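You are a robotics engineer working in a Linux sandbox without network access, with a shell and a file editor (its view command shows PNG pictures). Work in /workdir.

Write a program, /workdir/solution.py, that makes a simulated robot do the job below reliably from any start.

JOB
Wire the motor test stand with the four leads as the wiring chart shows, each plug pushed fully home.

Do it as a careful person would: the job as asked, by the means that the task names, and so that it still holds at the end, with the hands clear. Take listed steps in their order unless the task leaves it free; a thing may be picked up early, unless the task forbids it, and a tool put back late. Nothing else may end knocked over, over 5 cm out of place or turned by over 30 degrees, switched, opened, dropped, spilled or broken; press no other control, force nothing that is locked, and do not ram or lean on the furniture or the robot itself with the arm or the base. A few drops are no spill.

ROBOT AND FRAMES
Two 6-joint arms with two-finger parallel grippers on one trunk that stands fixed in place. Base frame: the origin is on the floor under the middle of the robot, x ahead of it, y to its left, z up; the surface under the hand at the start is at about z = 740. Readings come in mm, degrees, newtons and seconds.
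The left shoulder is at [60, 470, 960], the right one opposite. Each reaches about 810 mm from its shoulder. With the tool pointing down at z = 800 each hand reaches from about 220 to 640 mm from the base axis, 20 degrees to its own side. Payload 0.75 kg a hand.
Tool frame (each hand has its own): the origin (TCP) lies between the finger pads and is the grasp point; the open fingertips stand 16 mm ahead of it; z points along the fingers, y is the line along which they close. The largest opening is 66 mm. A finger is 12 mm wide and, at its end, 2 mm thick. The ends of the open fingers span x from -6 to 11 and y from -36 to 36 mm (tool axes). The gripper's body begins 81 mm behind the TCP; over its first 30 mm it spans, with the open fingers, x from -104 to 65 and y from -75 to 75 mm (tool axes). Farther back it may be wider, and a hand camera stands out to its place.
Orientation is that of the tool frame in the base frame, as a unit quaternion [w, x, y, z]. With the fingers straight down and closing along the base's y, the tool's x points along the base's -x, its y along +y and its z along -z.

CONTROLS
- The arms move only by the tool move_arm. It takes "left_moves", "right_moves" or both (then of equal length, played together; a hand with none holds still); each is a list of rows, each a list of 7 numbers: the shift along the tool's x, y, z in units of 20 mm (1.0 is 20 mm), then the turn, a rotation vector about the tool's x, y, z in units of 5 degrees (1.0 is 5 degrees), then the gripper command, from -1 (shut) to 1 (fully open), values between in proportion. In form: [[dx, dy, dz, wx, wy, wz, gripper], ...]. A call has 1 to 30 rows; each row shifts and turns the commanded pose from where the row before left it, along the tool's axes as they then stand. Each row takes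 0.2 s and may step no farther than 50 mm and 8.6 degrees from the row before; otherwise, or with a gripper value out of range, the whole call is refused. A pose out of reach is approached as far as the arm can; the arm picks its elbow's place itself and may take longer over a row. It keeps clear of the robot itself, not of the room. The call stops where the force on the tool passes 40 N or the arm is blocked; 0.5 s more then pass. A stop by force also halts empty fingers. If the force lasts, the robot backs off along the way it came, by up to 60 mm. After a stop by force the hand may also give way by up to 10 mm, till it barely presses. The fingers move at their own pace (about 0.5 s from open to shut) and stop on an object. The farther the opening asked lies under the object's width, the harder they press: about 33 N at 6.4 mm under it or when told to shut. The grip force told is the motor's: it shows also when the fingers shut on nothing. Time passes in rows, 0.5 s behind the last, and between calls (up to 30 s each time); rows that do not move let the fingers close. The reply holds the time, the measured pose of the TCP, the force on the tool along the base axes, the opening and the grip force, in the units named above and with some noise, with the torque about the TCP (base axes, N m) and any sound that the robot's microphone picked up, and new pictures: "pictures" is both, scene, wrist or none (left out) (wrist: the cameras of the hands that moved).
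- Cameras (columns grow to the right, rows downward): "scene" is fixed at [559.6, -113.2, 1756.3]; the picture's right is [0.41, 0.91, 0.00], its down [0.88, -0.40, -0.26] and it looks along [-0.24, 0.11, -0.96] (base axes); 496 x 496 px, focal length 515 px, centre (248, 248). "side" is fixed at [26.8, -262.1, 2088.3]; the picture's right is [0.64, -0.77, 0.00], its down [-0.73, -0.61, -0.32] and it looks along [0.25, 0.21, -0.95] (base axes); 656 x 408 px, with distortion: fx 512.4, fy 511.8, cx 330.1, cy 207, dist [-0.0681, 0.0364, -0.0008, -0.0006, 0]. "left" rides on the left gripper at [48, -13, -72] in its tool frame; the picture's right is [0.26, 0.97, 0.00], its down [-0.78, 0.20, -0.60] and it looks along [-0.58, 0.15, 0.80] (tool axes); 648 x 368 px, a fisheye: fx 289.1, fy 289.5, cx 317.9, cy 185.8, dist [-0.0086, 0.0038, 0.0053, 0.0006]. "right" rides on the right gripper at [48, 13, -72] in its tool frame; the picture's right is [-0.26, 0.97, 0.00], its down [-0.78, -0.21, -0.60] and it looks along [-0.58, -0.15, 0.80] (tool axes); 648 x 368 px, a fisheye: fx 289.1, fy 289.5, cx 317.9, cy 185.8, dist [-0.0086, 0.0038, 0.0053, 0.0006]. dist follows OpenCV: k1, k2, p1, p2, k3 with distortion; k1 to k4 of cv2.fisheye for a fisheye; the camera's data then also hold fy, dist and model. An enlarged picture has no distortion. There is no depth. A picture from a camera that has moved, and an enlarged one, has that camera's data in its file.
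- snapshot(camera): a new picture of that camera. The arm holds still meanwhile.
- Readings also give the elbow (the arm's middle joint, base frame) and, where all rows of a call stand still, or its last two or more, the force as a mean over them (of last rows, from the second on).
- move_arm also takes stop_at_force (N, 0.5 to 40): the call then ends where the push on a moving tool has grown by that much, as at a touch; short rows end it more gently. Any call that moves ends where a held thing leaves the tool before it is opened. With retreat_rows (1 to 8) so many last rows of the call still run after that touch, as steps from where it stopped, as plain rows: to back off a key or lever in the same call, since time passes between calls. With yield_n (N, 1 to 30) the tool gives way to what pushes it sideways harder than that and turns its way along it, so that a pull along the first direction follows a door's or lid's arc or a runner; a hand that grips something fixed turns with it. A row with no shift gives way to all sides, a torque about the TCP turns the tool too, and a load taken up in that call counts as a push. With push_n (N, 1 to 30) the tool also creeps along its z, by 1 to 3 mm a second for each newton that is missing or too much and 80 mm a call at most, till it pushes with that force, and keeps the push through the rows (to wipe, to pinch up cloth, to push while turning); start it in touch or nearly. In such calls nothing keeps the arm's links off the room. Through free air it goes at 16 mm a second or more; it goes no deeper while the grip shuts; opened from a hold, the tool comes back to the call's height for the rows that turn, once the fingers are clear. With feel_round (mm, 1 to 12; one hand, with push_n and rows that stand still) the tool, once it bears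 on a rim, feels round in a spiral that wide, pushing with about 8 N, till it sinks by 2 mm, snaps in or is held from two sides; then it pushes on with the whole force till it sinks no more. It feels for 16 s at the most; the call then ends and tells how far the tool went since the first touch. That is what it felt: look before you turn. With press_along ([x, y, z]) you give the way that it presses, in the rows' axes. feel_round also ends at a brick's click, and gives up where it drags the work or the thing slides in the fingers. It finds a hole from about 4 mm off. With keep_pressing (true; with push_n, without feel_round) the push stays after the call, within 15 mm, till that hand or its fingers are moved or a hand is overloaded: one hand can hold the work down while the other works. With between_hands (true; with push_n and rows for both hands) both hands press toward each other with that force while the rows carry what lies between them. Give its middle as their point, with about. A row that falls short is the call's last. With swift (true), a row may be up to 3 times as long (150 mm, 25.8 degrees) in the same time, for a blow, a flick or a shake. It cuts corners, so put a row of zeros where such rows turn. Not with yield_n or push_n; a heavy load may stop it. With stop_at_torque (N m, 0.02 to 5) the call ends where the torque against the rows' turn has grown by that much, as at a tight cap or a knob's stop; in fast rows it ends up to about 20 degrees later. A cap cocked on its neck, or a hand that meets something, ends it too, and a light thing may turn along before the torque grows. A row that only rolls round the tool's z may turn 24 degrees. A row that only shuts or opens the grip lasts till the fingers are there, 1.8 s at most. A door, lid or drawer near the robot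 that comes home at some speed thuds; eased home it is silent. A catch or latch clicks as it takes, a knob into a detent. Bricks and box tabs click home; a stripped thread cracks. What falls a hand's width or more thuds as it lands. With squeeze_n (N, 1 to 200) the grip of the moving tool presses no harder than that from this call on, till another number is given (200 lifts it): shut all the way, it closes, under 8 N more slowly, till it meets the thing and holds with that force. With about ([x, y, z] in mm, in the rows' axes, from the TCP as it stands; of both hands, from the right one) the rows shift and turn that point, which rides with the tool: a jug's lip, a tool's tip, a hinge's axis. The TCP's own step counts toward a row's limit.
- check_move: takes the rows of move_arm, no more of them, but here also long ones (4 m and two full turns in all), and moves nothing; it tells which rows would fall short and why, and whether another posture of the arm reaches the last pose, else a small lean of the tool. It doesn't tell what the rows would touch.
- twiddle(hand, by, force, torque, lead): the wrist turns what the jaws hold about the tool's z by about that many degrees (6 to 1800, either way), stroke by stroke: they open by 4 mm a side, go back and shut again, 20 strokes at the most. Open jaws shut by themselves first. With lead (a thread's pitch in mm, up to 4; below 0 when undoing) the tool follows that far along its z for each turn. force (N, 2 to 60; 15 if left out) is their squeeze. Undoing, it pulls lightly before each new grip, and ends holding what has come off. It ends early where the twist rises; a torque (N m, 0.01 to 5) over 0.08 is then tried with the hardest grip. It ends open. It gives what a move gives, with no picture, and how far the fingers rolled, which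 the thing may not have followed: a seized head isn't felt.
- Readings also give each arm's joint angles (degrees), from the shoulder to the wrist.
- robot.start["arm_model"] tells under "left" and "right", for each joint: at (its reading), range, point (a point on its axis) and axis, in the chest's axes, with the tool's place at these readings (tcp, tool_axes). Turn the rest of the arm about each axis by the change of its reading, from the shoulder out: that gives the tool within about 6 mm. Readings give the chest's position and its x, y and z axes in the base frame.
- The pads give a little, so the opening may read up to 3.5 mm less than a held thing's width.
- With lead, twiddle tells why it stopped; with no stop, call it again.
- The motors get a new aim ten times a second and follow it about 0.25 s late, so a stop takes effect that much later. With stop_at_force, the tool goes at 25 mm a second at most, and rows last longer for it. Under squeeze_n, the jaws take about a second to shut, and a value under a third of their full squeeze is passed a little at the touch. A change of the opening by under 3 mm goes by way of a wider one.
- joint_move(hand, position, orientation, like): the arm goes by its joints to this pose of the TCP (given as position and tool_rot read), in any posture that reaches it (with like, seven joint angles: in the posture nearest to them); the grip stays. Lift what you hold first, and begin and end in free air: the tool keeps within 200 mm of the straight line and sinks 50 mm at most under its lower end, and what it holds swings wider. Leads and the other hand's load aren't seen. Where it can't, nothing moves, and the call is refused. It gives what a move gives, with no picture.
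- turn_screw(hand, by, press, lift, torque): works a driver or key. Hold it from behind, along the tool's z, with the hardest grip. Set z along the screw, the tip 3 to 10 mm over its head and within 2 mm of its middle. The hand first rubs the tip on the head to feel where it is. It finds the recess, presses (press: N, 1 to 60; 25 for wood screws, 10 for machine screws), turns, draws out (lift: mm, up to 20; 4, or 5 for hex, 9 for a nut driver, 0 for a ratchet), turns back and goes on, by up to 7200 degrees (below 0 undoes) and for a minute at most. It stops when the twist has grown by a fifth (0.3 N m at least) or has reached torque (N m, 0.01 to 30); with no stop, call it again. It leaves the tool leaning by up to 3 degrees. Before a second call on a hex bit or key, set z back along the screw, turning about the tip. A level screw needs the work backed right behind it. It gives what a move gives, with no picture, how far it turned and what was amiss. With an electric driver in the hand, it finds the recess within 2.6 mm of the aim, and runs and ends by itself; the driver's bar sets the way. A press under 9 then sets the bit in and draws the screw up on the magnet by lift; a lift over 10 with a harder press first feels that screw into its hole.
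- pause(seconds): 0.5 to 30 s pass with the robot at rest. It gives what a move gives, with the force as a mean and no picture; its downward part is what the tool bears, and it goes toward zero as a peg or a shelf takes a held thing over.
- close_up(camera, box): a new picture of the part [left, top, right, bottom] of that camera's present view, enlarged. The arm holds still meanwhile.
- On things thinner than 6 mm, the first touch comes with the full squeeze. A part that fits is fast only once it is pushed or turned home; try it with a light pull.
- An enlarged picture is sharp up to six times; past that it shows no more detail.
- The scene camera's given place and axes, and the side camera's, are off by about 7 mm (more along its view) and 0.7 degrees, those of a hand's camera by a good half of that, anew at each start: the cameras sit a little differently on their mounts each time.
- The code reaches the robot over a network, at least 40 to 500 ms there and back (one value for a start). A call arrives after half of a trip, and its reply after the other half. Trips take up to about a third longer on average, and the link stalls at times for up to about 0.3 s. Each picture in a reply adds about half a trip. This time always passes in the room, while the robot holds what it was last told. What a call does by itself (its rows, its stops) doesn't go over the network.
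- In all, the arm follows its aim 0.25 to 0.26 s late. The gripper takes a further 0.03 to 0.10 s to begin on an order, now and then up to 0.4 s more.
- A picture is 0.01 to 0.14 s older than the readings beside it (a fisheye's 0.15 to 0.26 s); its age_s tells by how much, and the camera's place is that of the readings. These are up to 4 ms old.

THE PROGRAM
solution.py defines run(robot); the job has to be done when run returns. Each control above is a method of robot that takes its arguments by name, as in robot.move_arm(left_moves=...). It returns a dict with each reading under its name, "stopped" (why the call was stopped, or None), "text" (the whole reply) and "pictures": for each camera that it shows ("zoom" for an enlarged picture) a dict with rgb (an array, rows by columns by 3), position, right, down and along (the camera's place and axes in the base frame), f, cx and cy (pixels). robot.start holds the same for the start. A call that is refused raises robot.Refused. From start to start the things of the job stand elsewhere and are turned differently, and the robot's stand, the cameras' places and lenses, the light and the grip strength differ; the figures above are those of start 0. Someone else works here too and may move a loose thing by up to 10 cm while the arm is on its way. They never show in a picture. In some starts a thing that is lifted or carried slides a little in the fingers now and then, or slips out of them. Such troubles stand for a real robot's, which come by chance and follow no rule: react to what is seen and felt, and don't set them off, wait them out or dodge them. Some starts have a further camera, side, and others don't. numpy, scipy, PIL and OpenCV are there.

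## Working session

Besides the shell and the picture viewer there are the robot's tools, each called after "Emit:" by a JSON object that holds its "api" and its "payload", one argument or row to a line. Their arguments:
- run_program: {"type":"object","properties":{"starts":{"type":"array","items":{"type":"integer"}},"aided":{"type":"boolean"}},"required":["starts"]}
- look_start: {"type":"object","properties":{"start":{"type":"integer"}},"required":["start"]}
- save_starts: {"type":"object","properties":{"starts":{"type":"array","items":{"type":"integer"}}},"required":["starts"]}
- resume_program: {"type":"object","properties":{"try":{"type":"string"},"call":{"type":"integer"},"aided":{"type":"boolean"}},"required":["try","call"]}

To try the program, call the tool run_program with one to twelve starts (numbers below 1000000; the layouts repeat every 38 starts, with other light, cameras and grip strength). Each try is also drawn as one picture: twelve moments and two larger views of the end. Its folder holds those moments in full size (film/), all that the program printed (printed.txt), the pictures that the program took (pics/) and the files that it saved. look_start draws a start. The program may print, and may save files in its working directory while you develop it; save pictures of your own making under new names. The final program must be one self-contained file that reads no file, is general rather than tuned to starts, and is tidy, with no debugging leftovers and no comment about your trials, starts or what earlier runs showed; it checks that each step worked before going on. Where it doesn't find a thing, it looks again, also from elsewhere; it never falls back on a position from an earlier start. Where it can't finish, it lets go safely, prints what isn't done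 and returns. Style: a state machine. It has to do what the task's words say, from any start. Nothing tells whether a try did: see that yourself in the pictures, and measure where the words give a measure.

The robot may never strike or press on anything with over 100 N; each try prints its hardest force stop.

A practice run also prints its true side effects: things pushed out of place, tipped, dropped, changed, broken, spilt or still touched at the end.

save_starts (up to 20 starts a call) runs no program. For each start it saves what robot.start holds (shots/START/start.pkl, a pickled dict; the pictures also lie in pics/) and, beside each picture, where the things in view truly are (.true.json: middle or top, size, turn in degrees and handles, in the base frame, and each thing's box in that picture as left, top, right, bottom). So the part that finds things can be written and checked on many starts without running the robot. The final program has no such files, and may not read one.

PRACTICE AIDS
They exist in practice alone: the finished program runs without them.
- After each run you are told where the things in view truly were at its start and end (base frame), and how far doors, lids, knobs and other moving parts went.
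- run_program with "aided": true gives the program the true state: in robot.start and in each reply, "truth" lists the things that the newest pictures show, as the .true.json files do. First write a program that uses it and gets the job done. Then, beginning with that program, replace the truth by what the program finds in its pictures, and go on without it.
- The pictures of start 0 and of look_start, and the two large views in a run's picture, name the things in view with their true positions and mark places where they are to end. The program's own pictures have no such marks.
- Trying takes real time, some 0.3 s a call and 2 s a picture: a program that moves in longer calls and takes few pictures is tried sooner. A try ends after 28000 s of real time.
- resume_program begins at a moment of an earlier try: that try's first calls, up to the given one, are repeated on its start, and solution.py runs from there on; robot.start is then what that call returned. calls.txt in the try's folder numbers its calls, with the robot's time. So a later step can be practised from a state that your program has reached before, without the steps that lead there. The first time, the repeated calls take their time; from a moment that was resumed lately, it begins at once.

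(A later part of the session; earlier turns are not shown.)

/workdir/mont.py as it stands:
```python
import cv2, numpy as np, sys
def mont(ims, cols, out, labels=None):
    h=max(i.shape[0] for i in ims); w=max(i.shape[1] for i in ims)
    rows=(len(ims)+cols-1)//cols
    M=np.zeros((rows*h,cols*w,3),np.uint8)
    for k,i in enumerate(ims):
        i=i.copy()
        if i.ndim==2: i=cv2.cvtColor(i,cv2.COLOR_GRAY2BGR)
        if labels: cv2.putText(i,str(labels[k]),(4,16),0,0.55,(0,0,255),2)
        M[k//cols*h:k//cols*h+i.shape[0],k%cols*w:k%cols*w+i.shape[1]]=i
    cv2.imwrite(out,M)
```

```bash
cd /workdir; cat parts/p6_plan.py; cat summ.py; cat ov.py; cat lad.py
```

```text
# ---------------------------------------------------------------------------- planning

ROBOT_PLATE = np.array([(-300, -700, TABLE), (170, 700, 835)])
BOOT_STATION = -42


@dataclass(eq=False)
class Socket:
    device: str
    colour: str
    frame: np.ndarray
    home: bool = False
    setbacks: int = 0

    @property
    def on_device(self):
        return pose(DEVICES[self.device].sockets[self.colour] * Y)


class Stand:
    """The devices' poses and their sockets."""

    def __init__(self, devices):
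        self.devices = devices
        self.sockets = [Socket(name, colour, frame @ pose(y * Y)) for name, frame in devices.items() for colour, y in DEVICES[name].sockets.items()]
        self.obstacles = [(np.eye(4), ROBOT_PLATE)] + [(inv(frame), box) for name, frame in devices.items() for box in DEVICES[name].boxes]
        self.front = min(frame[0, 3] for frame in devices.values())

    def pair(self, colour):
        """A lead's two sockets, from right to left."""
        return sorted((socket for socket in self.sockets if socket.colour == colour), key=lambda socket: socket.frame[1, 3])

    def screens(self):
        devices = [(DEVICES[name].solid, frame, 4) for name, frame in self.devices.items()]
        return devices + [(PLUGS[socket.colour].body, socket.frame, 5) for socket in self.sockets if socket.home]

    def clearance(self, tool, opening):
        """The gap between a hand in this pose and the devices or the robot's plate."""
        points, gaps = place(tool, hand_points(opening)), []
        for back, (low, high) in self.obstacles:
            local = place(back, points)
            beyond = np.maximum(low - local, local - high)
            gaps.append((norm(np.maximum(beyond, 0), axis=1) + np.minimum(beyond.max(axis=1), 0)).min())
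        return min(gaps)


class Surroundings:
    """The other leads beside a plug and on top of it, in the plug's own axes."""

    def __init__(self, plug, screens):
        picture, (self.width, height) = plug.picture, plug.size
        others = [colour for colour in PLUGS if colour != plug.colour]
        leads = np.max([picture.masks[colour] for colour in others], axis=0)
        bodies = np.max([picture.thick_masks[colour] for colour in others], axis=0)
        self.ground = corners(np.arange(-66, 10, 2), np.arange(-35, 36, 2), [4 - height / 2])
        points = place(plug.frame, self.ground)
        seen = picture.shows(points) & ~picture.hidden(points, [*screens, *picture.fingers(2), *PLUGS[plug.colour].screens(plug.fit.frame, 1.5)[:3]])
        self.leads, self.bodies = (seen & (picture.values(mask, points) > 0.6) for mask in (leads, bodies))
        self.top = corners(np.arange(-31, -2, 2), np.arange(4 - self.width / 2, self.width / 2 - 3, 2), [height / 2])
        self.covering = picture.values(leads, place(plug.frame, self.top)) > 0.6
        self.covered = self.covering.mean() > 0.04

    def hindrance(self, station, opening, raised):
        """How much other leads are in the way of fingers that come down at this station."""
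        along, aside = self.ground[:, 0] - station, np.abs(self.ground[:, 1]) - opening / 2
        cable = 4 * (self.leads & (np.abs(along + 1) < 9) & (aside < 4)).sum()
        body = 4 * (self.bodies & (np.abs(along + 2) < 14) & (aside < 11)).sum()
        cover = (self.covering & (np.abs(self.top[:, 0] - station) < 11)).mean()
        return min(cable / 100, 1) + (0 if raised else min(cable / 5, 6)) + min(body / 15, 14) + min(100 * cover, 14)


@dataclass
class Grip:
    """A way to take a plug: to plug it in (direct), or else only to lay it down in a better place."""
    plug: Plug
    socket: Socket
    hand: Hand
    direct: bool
    station: float
    opening: float
    depth: float
    roll: float
    tilt: float
    yaw: float
    hindrance: float
    cost: float

    def tool(self, frame, up=0.0):
        """The hand's pose at a plug in this pose, drawn back by up."""
        return frame @ pose(self.station * X, self.roll * X) @ tool_pose((up - self.depth) * Z, self.yaw, self.tilt) @ pose(-FINGERTIP * Z)

    def held(self):
        """The plug's pose in the hand, once the fingers have rolled it square."""
        return inv(self.tool(pose(turn=-self.roll * self.direct * X)))


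def pose_cost(stand, hand, tool, opening, margin):
    """What it costs that a pose is near an obstacle or the end of the arm's reach, and its joint angles."""
    spare = hand.chain.spare_reach(tool)
    gap = stand.clearance(tool, opening) if spare > 8 else 0
    joints = hand.chain.posture(tool) if gap > 2 else None
    if joints is None:
        return np.inf, None
    return 0.6 * max(0, margin - gap) + 0.1 * max(0, 30 - spare), joints


def grip_cost(stand, grip, frame):
    """What it costs to take a plug in this pose with this grip and, if it is direct, to plug it in."""
    cost, joints = pose_cost(stand, grip.hand, grip.tool(frame), grip.opening, 12)
    if joints is None or grip.hand.chain.posture(grip.tool(frame, 45)) is None:
        return np.inf
    if not grip.direct:
        return cost
    more, later = pose_cost(stand, grip.hand, grip.socket.frame @ inv(grip.held()), grip.plug.size[0], 8)
    return np.inf if later is None or abs(later[5] - joints[5]) > 150 else cost + more


def fingertip_depth(size, station, opening, roll, tilt, height):
    """How far past a plug's axis the fingertips get when the lowest is this high, and how much they then grip."""
    sine, cosine = np.sin(np.radians(abs(roll))), np.cos(np.radians(roll))
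    depth = (size[1] / 2 - height - (opening / 2 + 1.6) * sine) / cosine - 5 * np.sin(np.radians(abs(tilt)))
    return depth, depth - (0 if station == BOOT_STATION else size[0] / 2 * sine - (size[1] / 2 - 2.5) * cosine)


def grips_for(plug, socket, hands, around):
    """All grips worth thinking of, with what they cost before reach and clearance are looked at."""
    kinds = [(False, (-17, -26, -8, BOOT_STATION), (0, 20, -20, 35), (0, 180), (0, 10, 18, 26, 34))]
    if not plug.on_side and socket.setbacks % 3 < 2:
        kinds.append((True, (-17, -22, -13, -26), (20, 15, 10, 27, 34), [0], (0, 7, 14, 21)))
    for direct, stations, tilts, yaws, rolls in kinds:
        for station, slack, raised in itertools.product(stations, (14, 8), (False, True)):
            opening = slack + (9 if station == BOOT_STATION else plug.size[0])
            hindrance = around.hindrance(station, opening, raised) + around.covered * (12 if direct else 3)
            base = (0 if direct else 7) + hindrance + 0.6 * raised + 0.5 * (slack < 10) + 0.1 * abs(station + 17)
            for tilt, yaw, roll in itertools.product(tilts, yaws, {side * roll for roll in rolls for side in (-1, 1)}):
                depth, bite = fingertip_depth(plug.size, station, opening, roll, tilt, 6.5 if raised else 2 if direct else 0.5)
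                cost = base + 0.06 * abs(tilt - 20 * direct) + (0.15 if direct else 0.05) * abs(roll) + yaw / 180 + 0.4 * max(0, 6 - bite)
                if bite > 1.2:
                    for hand in hands:
                        yield Grip(plug, socket, hand, direct, station, opening, min(depth, 8), roll, tilt, yaw, hindrance, cost)


def best_grip(stand, hands, plug, socket):
    """The cheapest grip that works, or None."""
    best, lowest = None, np.inf
    for grip in sorted(grips_for(plug, socket, hands, Surroundings(plug, stand.screens())), key=lambda each: each.cost):
        if grip.cost >= lowest:
            break
        grip.cost += grip_cost(stand, grip, plug.frame)
        if grip.cost < lowest:
            best, lowest = grip, grip.cost
    return best


def resting_place(stand, hands, grip, held, leads):
    """Where the hand can lay down the plug that it holds, so that it can then be taken and plugged in."""
    hand, now, socket = grip.hand, grip.hand.tool @ held, grip.socket
    other = next(each for each in stand.pair(socket.colour) if each is not socket)
    footprint = corners(np.arange(-50, 11, 6), np.arange(-24, 25, 6), [0])
    level, places = TABLE + grip.plug.size[1] / 2, []
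    for x, y, turn in itertools.product(np.arange(290, stand.front - 90, 25), now[1, 3] + np.arange(-200, 201, 25), range(-90, 91, 30)):
        frame = pose([x, y, level], (heading(now) + turn) * Z)
        boots = [norm(place(each, -46 * X) - place(other.frame, -46 * X)) for each in (frame, now)]
        if abs(y) < 470 and not (other.home and boots[0] > boots[1] + 5):
            crowding = (leads.query(place(frame, footprint)[:, :2], distance_upper_bound=5)[0] < 5).mean()
            places.append((20 * crowding + 0.012 * norm(frame[:2, 3] - now[:2, 3]) + 0.01 * abs(turn) + 0.01 * abs(heading(frame)), frame))
    reachable = []
    for _, frame in sorted(places, key=lambda each: each[0]):
        cost, joints = pose_cost(stand, hand, frame @ inv(held), grip.opening + 10, 20)
        if cost > 1 or abs(joints[5] - hand.joints[5]) > 150:
            continue
        later = (Grip(grip.plug, socket, each, True, -17, 36, 4, 0, tilt, 0, 0, 0) for each in hands for tilt in (20, 30))
        if any(grip_cost(stand, each, frame) < 2.5 for each in later):
            return frame
        reachable.append(frame)
    return min(reachable, key=lambda frame: norm(frame[:2, 3] - socket.frame[:2, 3]) + abs(heading(frame)), default=None)
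import sys,re,glob
for d in sorted(glob.glob(f'runs/{sys.argv[1]}')):
    print('=====',d); out=''; t=0; a=float(sys.argv[2]) if len(sys.argv)>2 else 0; b=float(sys.argv[3]) if len(sys.argv)>3 else 1e9; last=None; rel=''
    for l in open(d+'/log.txt'):
        m=re.match(r'   (\d+\.\d) [lr] at',l)
        if m: t=float(m[1])
        if not a<=t<=b: continue
        if m:
            if 'STOP' in l: out+='!STOP '
            if 'heard' in l: out+='('+re.search(r"heard: ([^']*)",l)[1]+') '
        elif l.startswith('STATE'):
            s=l.split()[1]
            if s!='choose': out+=s+' '
        elif l.startswith('  PLAN') and 'close' in l:
            out+=f'\n{t:.0f} '+re.sub(r' +',' ',l[7:].split(' post')[0]).replace('. ',' ')+': '
        elif 'inspect' in l:
            m=re.match(r'  \[(\d+)\] inspect (\w+) (\S+) (\S+):',l)
            if m[1]!=last: out+=f'[{m[1]} {m[2]} {m[3]}] '
            last=m[1]
        elif l.startswith(('LAY','NOTE')): out+=re.sub(r' +',' ',l.strip())[:70]+' '
    print(out)
import sys,glob,cv2
from mont import mont
run=sys.argv[1]; a=int(sys.argv[2]) if len(sys.argv)>2 else 0; b=int(sys.argv[3]) if len(sys.argv)>3 else 9999; size=int(sys.argv[4]) if len(sys.argv)>4 else 380
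d=sorted(glob.glob(f'/workdir/runs/{run}'))[-1]
fs=[f for f in sorted(glob.glob(d+'/o/*.jpg')) if a<=int(f.split('/')[-1].split('_')[0])<=b and (len(sys.argv)<6 or sys.argv[5] in f)]
mont([cv2.resize(cv2.imread(f),(size,size),interpolation=cv2.INTER_AREA) for f in fs],min(len(fs),1600//size),'/workdir/v/a.png',[f.split('/')[-1][:-4] for f in fs]); print(d,len(fs))
import sys,re,glob
for d in sorted(glob.glob(f'runs/{sys.argv[1]}')):
    print('=====',d); st=''; f=''; F=''; snd=''; last=None
    for l in open(d+'/log.txt'):
        if l.startswith('  PLAN'): plan=l[7:75]
        if l.startswith('STATE'):
            st=l.split()[1]
            if st=='push': print('---',re.sub(' +',' ',plan)); F='a'
        if 'inspect' in l:
            m=re.match(r'  \[(\d+)\] inspect (\w+) (\S+) (\S+):.* hd (.*)',l)
            if m[1]!=last: print('    inspect',m[3],m[5])
            last=m[1]
        if st!='push': continue
        if l.startswith('PRESS'): F=l.split()[1]
        if 'STOP' in l: snd+=' STOP'
        if 'heard' in l: snd+=' '+re.search(r"heard: (\w*)",l)[1]
        m=re.match(r'   \d.* F (\[.*?\])',l)
        if m: f=m[1]
        if l.startswith('REL'):
            v=[float(x) for x in re.findall(r'-?\d+\.\d*',l)]
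            print(f'  {F:>2} tip {v[0]:5.1f} {v[1]:4.1f} {v[2]:4.1f} turn {v[3]:4.1f} {v[4]:4.1f} {v[5]:4.1f} inhand {v[10]:4.1f}',re.sub(' +',' ',f),snd); snd=''
```

```bash
cd /workdir; python lad.py '021_start6' | head -90; python summ.py '021_*'; ls runs/021_start6 runs/021_start6/film
```

```text
===== runs/021_start6
--- grey [411. 415. 742.] -> jog b 0 left direct st -17 op 35 dep 5.2 ro
   a tip -10.3 -1.2  0.9 turn -0.6  0.2 -0.8 inhand -0.0  
   a tip   0.5 -1.2 -0.8 turn -0.1  0.1 -0.0 inhand  0.0 [-7.3 3.1 2.5] 
   0 tip   1.9 -0.6 -0.4 turn -0.2 -0.5 -0.0 inhand -0.7 [-7.4 1.5 2.7] 
   2 tip   3.1 -0.0 -0.6 turn  0.0  0.1  0.1 inhand -0.4 [-11.9 3.2 2.5] 
   4 tip   5.5 -0.3 -0.3 turn  0.1 -0.6  0.2 inhand -0.8 [-9.4 1.7 2.4] 
   6 tip   6.6 -0.2 -0.4 turn  0.1 -0.2  0.3 inhand -0.9 [-18.5 3.3 3.4] 
   8 tip   7.2 -0.2 -0.3 turn -0.0 -0.1 -0.0 inhand -0.9 [-18.3 2.2 3. ] 
  10 tip  11.0 -0.3 -0.4 turn -0.1 -0.3 -0.1 inhand -0.8 [-15.3 2.1 2.7]  snap
  12 tip  11.8  0.1 -0.4 turn -0.1 -0.5 -0.2 inhand -0.8 [-26.7 4.6 3.8] 
  15 tip  11.8 -0.0 -0.4 turn -0.1 -0.6 -0.1 inhand -0.9 [-31.1 4.6 6.3] 
  18 tip  11.8  0.1 -0.4 turn -0.1 -0.6 -0.0 inhand -1.0 [-29.9 2.8 7.7] 
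   6 tip  11.8  0.1 -0.4 turn -0.1 -0.5  0.0 inhand -1.1 [-14.2 1.8 2.9] 
   0 tip  11.4 -0.5 -0.3 turn  0.0 -1.7  0.7 inhand -2.8 [-5.8 0.9 0.5] 
    inspect 0.36 2.1 [ 0.7 -0.7]
--- grey [453. 57. 745.] -> servo 0 left direct st -17 op 29 dep -0.5 r
   a tip -11.6 -0.3 -0.1 turn -0.3  0.3  0.4 inhand  0.2 [-5.8 0.9 0.5] 
   a tip  -1.5 -0.1 -1.0 turn -0.3  0.4 -0.2 inhand  0.3 [-7.9 6.9 2.3] 
   0 tip   1.4 -0.2 -0.2 turn -0.1 -0.0 -0.3 inhand  0.2 [-7.8 5.4 0.3] 
   2 tip   2.3  0.3 -0.5 turn  0.1 -0.0 -0.4 inhand  0.1 [-10.2 6.8 1.4] 
   4 tip   3.7  0.3 -0.5 turn  0.5  0.0 -0.3 inhand  0.0 [-13.2 6.7 -0.8] 
   6 tip   5.8  4.9 -0.5 turn  0.3 -0.2 -0.1 inhand  0.0 [-13.7 3.6 0.8] 
   8 tip   7.5  4.3 -0.5 turn  0.5  0.1  0.0 inhand  0.1 [-21.9 10.4 2.8] 
  10 tip  11.9  4.5 -0.6 turn  0.6 -0.2 -0.2 inhand  0.1 [-21.7 9.3 1.9]  snap
  12 tip  11.9  4.6 -0.6 turn  0.7  0.1 -0.1 inhand  0.1 [-23.9 9.5 5.2] 
  15 tip  11.9  4.6 -0.6 turn  0.8  0.0 -0.1 inhand -0.0 [-30.1 9.4 6.6] 
  18 tip  11.9  4.5 -0.6 turn  0.7 -0.2 -0.2 inhand -0.2 [-28.1 6.2 6.8] 
   0 tip  11.8  4.4 -0.6 turn  0.8 -0.0  0.1 inhand -0.7 [-8.6 6.5 4.5] 
    inspect 0.56 1.3 [0.3 0.8]
--- orange [422. 124. 749.] -> servo 0 left direct st -17 op 35 dep 6.8 
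   a tip -11.0 -3.8 -1.7 turn -0.2  0.1 -0.8 inhand -2.1 [-8.6 6.5 4.5] 
   a tip   0.1 -0.2  0.4 turn -0.1 -0.1 -0.3 inhand -2.1 [-12.6 15.6 2.3] 
   0 tip   1.5 -0.1  0.2 turn  0.3  0.1  0.0 inhand -2.1 [-12.3 17.1 4. ] 
   2 tip   4.7 -0.0  0.1 turn -0.3 -0.2 -0.1 inhand -2.0 [ 2.6 -6.1 2.2] 
   4 tip   5.5 -0.0  0.2 turn -0.0 -0.1 -0.1 inhand -2.1 [-17.6 17.6 3.8] 
   6 tip   6.6 -0.0  0.2 turn  0.1 -0.1 -0.0 inhand -2.1 [-7.2 -0.6 3.7] 
   8 tip   7.4  0.1  0.2 turn  0.3 -0.2 -0.1 inhand -2.1 [-24.2 19.9 3.9] 
  10 tip  11.2  0.3  0.2 turn -0.1 -0.5 -0.4 inhand -2.1 [-16.3 4.3 2.7]  snap
  12 tip  11.3  0.2  0.2 turn  0.3 -0.3 -0.2 inhand -2.1 [-26.3 14.6 4.4] 
  15 tip  11.3 -0.0  0.1 turn  0.6 -0.1 -0.0 inhand -2.1 [-0.2 -1.5 1. ]  STOP
   6 tip  11.3  0.2  0.2 turn  0.1 -0.4 -0.2 inhand -2.1 [ 2.9 -15.4 1.3] 
   0 tip  11.2  0.2  0.2 turn -0.3 -0.4  0.5 inhand -2.3 [-5.6 6.3 1. ] 
    inspect 0.30 1.6 [-0.3  0.2]
--- orange [ 382. -291. 746.] -> motor 0 right direct st -17 op 35 dep 
   a tip  -8.6  2.5  0.1 turn -0.1  0.5 -0.3 inhand  0.3 [-5.6 6.3 1. ] 
   a tip  -1.5  1.4 -0.5 turn -0.3  0.3 -0.3 inhand  0.3 [-8. -5.6 2.4] 
   0 tip   0.1  1.3 -0.7 turn -0.2  0.2 -0.1 inhand  0.3 [-2.6 0. 4.1] 
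   2 tip   0.1  1.1 -0.8 turn -0.2 -0.1  0.1 inhand  0.1 [-6.4 -0.4 5.8] 
   4 tip   3.2  0.2  0.2 turn  0.1 -1.9  0.4 inhand -1.4 [-2.6 1.5 1.7] 
   6 tip   5.3  0.1  0.2 turn  0.4 -0.9  0.6 inhand -1.4 [-15.2 -6.1 3. ] 
   8 tip   6.9  0.1  0.2 turn -0.3 -0.5  0.7 inhand -1.5 [-19. -9.9 4.2] 
  10 tip  10.8  0.1  0.2 turn  0.0 -0.6  0.4 inhand -1.4 [-15.4 -3. 1.7]  snap
  12 tip  11.2  0.2  0.1 turn -0.2 -0.4  0.5 inhand -1.4 [-26.7 -11.4 5.3] 
  15 tip  11.3  0.2  0.1 turn -0.3 -0.4  0.4 inhand -1.4 [-32.4 -11.2 7.3] 
  18 tip  11.3  0.2  0.1 turn -0.3 -0.3  0.2 inhand -1.5 [-29.6 -4.8 8. ] 
   0 tip  11.3  0.1  0.1 turn -0.3 -0.2 -0.2 inhand -1.6 [-5.1 -3.7 3.9] 
    inspect 0.43 0.4 [-0.4  0.4]
--- yellow [312. 254. 745.] -> servo 0 left direct st -26 op 24 dep 4.3 
   a tip -10.3 -4.3 -0.6 turn -0.1  0.2 -0.8 inhand -1.6 [-5.1 -3.7 3.9] 
   a tip  -1.0 -0.4 -1.4 turn -0.0  0.3  0.1 inhand -1.6 [-8.2 9.6 2.3] 
   0 tip   0.8 -0.0  0.3 turn  0.2 -1.1  0.1 inhand -2.6 [-3.5 2.1 2. ] 
   2 tip   1.6 -0.0  0.3 turn -0.1 -0.3 -0.1 inhand -2.7 [-12.2 10.4 1. ] 
   4 tip   2.6  0.1  0.2 turn  0.3  0.0 -0.1 inhand -2.4 [-13.3 10.1 2.6] 
   6 tip   5.6 -0.2  0.3 turn -0.1 -0.6 -0.3 inhand -2.6 [-8.1 0.7 2. ] 
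   8 tip   6.5 -0.0  0.3 turn  0.2 -0.3 -0.4 inhand -2.6 [-20.2 12.3 3.1] 
  10 tip   9.7  0.1  0.4 turn  0.2 -0.6 -0.3 inhand -2.6 [-18.6 10. 4. ]  snap
  12 tip  11.0 -0.1  0.4 turn  0.5 -0.3 -0.2 inhand -2.6 [-27.4 14.5 3.9] 
  15 tip  11.0 -0.0  0.4 turn  0.5 -0.3 -0.0 inhand -2.6 [-23.3 4. 5.1] 
  18 tip  11.1  0.0  0.3 turn  0.7 -0.4  0.1 inhand -2.6 [-27.1 5.1 4.3] 
   0 tip  11.0 -0.2  0.3 turn  0.4 -0.6  0.5 inhand -3.2 [-1.4 -0.4 4.5] 
    inspect 0.20 1.2 [0.7 0.3]
--- yellow [ 267. -282. 744.] -> motor 0 right direct st -17 op 30 dep 
   a tip -10.2  2.0  0.4 turn -0.0  0.2  1.1 inhand  0.3 [-1.4 -0.4 4.5] 
   a tip  -0.5  1.4 -0.0 turn -0.4  0.0  0.3 inhand  0.3 [-6.4 -3.5 2.6] 
   0 tip   1.3 -0.3  0.0 turn -0.1 -0.3 -0.6 inhand  0.2 [-3.2 -1.2 3.3] 
   2 tip   2.1  0.1  0.1 turn  0.2 -0.1 -0.2 inhand  0.2 [-11. -4.7 3.5] 
   4 tip   4.4 -0.0  0.2 turn  0.1 -0.3  0.3 inhand  0.1 [-10.8 -4.4 3.3] 
   6 tip   5.7 -0.1  0.2 turn  0.0 -0.2  0.2 inhand  0.1 [-15.9 -5. 4. ] 
   8 tip   6.9 -0.0  0.2 turn -0.1 -0.3  0.4 inhand  0.0 [-14.6 -3.6 5.6] 
  10 tip   9.5 -0.3  0.2 turn -0.0 -0.2 -0.1 inhand  0.1 [-18. -4.3 2.7] 
  12 tip  11.1  0.2  0.2 turn  0.2 -0.3  0.3 inhand  0.1 [-23.7 -5.3 5.9]  snap
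  15 tip  11.2 -0.4  0.1 turn  0.1 -0.1 -0.2 inhand  0.1 [-32.4 -10.1 8.3] 
  18 tip  11.2  0.2  0.1 turn  0.1 -0.1 -0.0 inhand  0.0 [-30.5 -5. 8.6] 
   0 tip  11.2 -0.5  0.1 turn  0.1 -0.4 -0.5 inhand -0.3 [-10.4 -5.1 7.7] 
    inspect 0.28 0.2 [-0.4  0.9]
--- green [ 336. -205. 746.] -> motor 0 right direct st -17 op 37 dep 3
   a tip -11.5  1.6  0.5 turn -0.5 -0.0 -0.8 inhand  0.5 [-10.4 -5.1 7.7] 
   a tip   0.1 -1.2 -0.3 turn -0.1 -0.1 -0.3 inhand  0.5 [-7.3 -3.2 4.6] 
   0 tip   1.1 -0.3  0.0 turn  0.2  0.1 -0.2 inhand  0.5 [-9.3 -3.7 3.4] 
===== runs/021_start2
prepare find_devices survey approach 
75 grey [413 73 743.] -> servo 0 left direct st -17 op 35 dep 5.2 roll 0 tilt 15 yaw 0 hind 0.0 cost 0.3: grasp carry align push (snap) release [44 grey -0.07] approach 
138 grey [332 449 745.] -> jog b 0 left direct st -17 op 35 dep 4.8 roll 0 tilt 20 yaw 0 hind 0.0 cost 0.0: grasp carry align push (snap) release [62 grey 0.80] approach 
183 orange [ 422 -302 742.] -> motor 0 right direct st -17 op 35 dep 2.7 roll 0 tilt 15 yaw 0 hind 0.0 cost 0.9: grasp carry align push align push (snap) !STOP release [88 orange 0.46] approach 
243 orange [443 109 746.] -> servo 0 left direct st -17 op 35 dep 6.8 roll 0 tilt 20 yaw 0 hind 0.0 cost 0.2: grasp carry align push (snap) !STOP release [106 orange 0.42] approach 
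285 yellow [286 131 746.] -> servo 0 left direct st -17 op 30 dep 4.3 roll 0 tilt 20 yaw 0 hind 0.0 cost 0.0: grasp carry align push (snap) !STOP release [124 yellow 0.37] approach 
332 yellow [ 372 -351 739.] -> motor 0 right direct st -17 op 30 dep 4.3 roll 0 tilt 20 yaw 0 hind 0.0 cost 0.0: grasp carry align push (snap) release [142 yellow 0.31] approach 
377 green [256 208 742.] -> servo 0 left direct st -17 op 37 dep 3.3 roll 0 tilt 20 yaw 0 hind 0.0 cost 0.0: grasp carry align push (snap) !STOP release [159 green 0.57] approach 
423 green [ 276 -405 739.] -> motor 0 right direct st -17 op 37 dep 3.3 roll 0 tilt 20 yaw 0 hind 0.0 cost 0.0: grasp carry let_go approach 
442 green [ 278 -401 744.] -> motor 1 right direct st -17 op 37 dep 3.3 roll 0 tilt 20 yaw 0 hind 0.0 cost 0.0: grasp carry align push (snap) release 
===== runs/021_start6
prepare find_devices survey approach 
71 grey [411 415 742.] -> jog b 0 left direct st -17 op 35 dep 5.2 roll 0 tilt 15 yaw 0 hind 0.0 cost 0.3: grasp carry align push (snap) release [43 grey 0.36] approach 
137 grey [453 57 745.] -> servo 0 left direct st -17 op 29 dep -0.5 roll 21 tilt 15 yaw 0 hind 0.0 cost 5.8: grasp carry align push (snap) release [61 grey 0.56] approach 
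180 orange [422 124 749.] -> servo 0 left direct st -17 op 35 dep 6.8 roll 0 tilt 20 yaw 0 hind 0.0 cost 0.4: grasp carry align push (snap) !STOP release [79 orange 0.30] approach 
246 orange [ 382 -291 746.] -> motor 0 right direct st -17 op 35 dep 6.8 roll 0 tilt 20 yaw 0 hind 0.0 cost 0.0: grasp carry align push (snap) release [97 orange 0.43] approach 
291 yellow [312 254 745.] -> servo 0 left direct st -26 op 24 dep 4.3 roll 0 tilt 20 yaw 0 hind 0.0 cost 1.4: grasp carry align push (snap) release [115 yellow 0.20] approach 
338 yellow [ 267 -282 744.] -> motor 0 right direct st -17 op 30 dep 4.3 roll 0 tilt 20 yaw 0 hind 0.0 cost 0.0: grasp carry align push (snap) release [133 yellow 0.28] approach 
384 green [ 336 -205 746.] -> motor 0 right direct st -17 op 37 dep 3.3 roll 0 tilt 20 yaw 0 hind 0.0 cost 0.0: grasp carry align push (snap) release [151 green 0.62] approach survey approach 
452 green [317 268 744.] -> servo 0 left direct st -17 op 37 dep -1.2 roll 0 tilt 20 yaw 0 hind 0.4 cost 2.1: grasp carry align push 
===== runs/021_start7
prepare find_devices survey approach 
72 grey [384 -84 743.] -> servo 0 left direct st -17 op 35 dep 4.2 roll 0 tilt 27 yaw 0 hind 0.0 cost 0.4: grasp carry align push (snap) release [43 grey 0.10] approach survey approach 
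159 grey [405 358 741.] -> jog b 0 left direct st -17 op 35 dep 4.8 roll 0 tilt 20 yaw 0 hind 0.0 cost 0.0: grasp carry align push (snap) release [70 grey 0.75] approach 
202 orange [ 416 -338 745.] -> motor 0 right direct st -17 op 35 dep 6.8 roll 0 tilt 20 yaw 0 hind 0.0 cost 0.0: grasp carry align push (snap) !STOP release [89 orange -0.05] survey approach 
285 orange [400 110 745.] -> servo 0 left direct st -17 op 35 dep 5.7 roll 0 tilt 34 yaw 0 hind 0.0 cost 0.8: grasp carry align push (snap) !STOP release [114 orange 0.10] approach 
326 yellow [456 131 746.] -> servo 0 left direct st -17 op 30 dep 4.3 roll 0 tilt 20 yaw 0 hind 0.0 cost 0.0: grasp carry align push (snap) !STOP release [131 yellow 0.28] approach 
371 yellow [ 454 -350 744.] -> motor 0 right direct st -17 op 30 dep 4.3 roll 0 tilt 20 yaw 0 hind 0.0 cost 0.2: grasp carry align push (snap) release [149 yellow 0.35] approach 
417 green [ 266 -375 743.] -> motor 0 right direct st -17 op 37 dep 3.3 roll 0 tilt 20 yaw 0 hind 0.0 cost 0.0: grasp carry align push (snap) release [167 green 0.62] approach 
465 green [251 225 743.] -> servo 0 left direct st -17 op 37 dep 2.2 roll 0 tilt 34 yaw 0 hind 0.0 cost 1.9: grasp carry 
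===== runs/021_start9
prepare find_devices survey approach 
94 orange [464 128 749.] -> servo 0 left direct st -17 op 35 dep 6.8 roll 0 tilt 20 yaw 0 hind 0.0 cost 0.0: grasp carry align push (snap) !STOP release [44 orange 0.34] approach 
176 orange [ 414 -240 747.] -> motor 0 right direct st -17 op 35 dep 2.3 roll 0 tilt 20 yaw 0 hind 0.6 cost 1.2: grasp carry align push (snap) !STOP release [62 orange 0.43] approach 
230 yellow [ 325 -286 746.] -> motor 0 right direct st -17 op 30 dep 4.3 roll 0 tilt 20 yaw 0 hind 0.0 cost 0.0: grasp carry align push (snap) release [81 yellow -0.58] approach 
314 yellow [321 219 747.] -> servo 0 left direct st -17 op 30 dep 4.3 roll 0 tilt 20 yaw 0 hind 0.0 cost 0.0: grasp carry align push (snap) release [99 yellow 0.30] approach 
372 green [ 392 -392 744.] -> motor 0 right direct st -17 op 37 dep 3.3 roll 0 tilt 20 yaw 0 hind 0.0 cost 0.0: grasp carry align push (snap) release [117 green 0.65] approach 
431 green [421 222 746.] -> servo 0 left direct st -17 op 37 dep 3.3 roll 0 tilt 20 yaw 0 hind 0.0 cost 0.0: grasp carry align push (snap) release 
runs/021_start6:
calls.txt
film
film.png
log.pkl
log.txt
o
pics
printed.txt
solution.py

runs/021_start6/film:
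00_0s.png
01_26s.png
02_56s.png
03_81s.png
04_104s.png
05_131s.png
06_166s.png
07_209s.png
08_261s.png
09_325s.png
10_402s.png
11_481s.png
```

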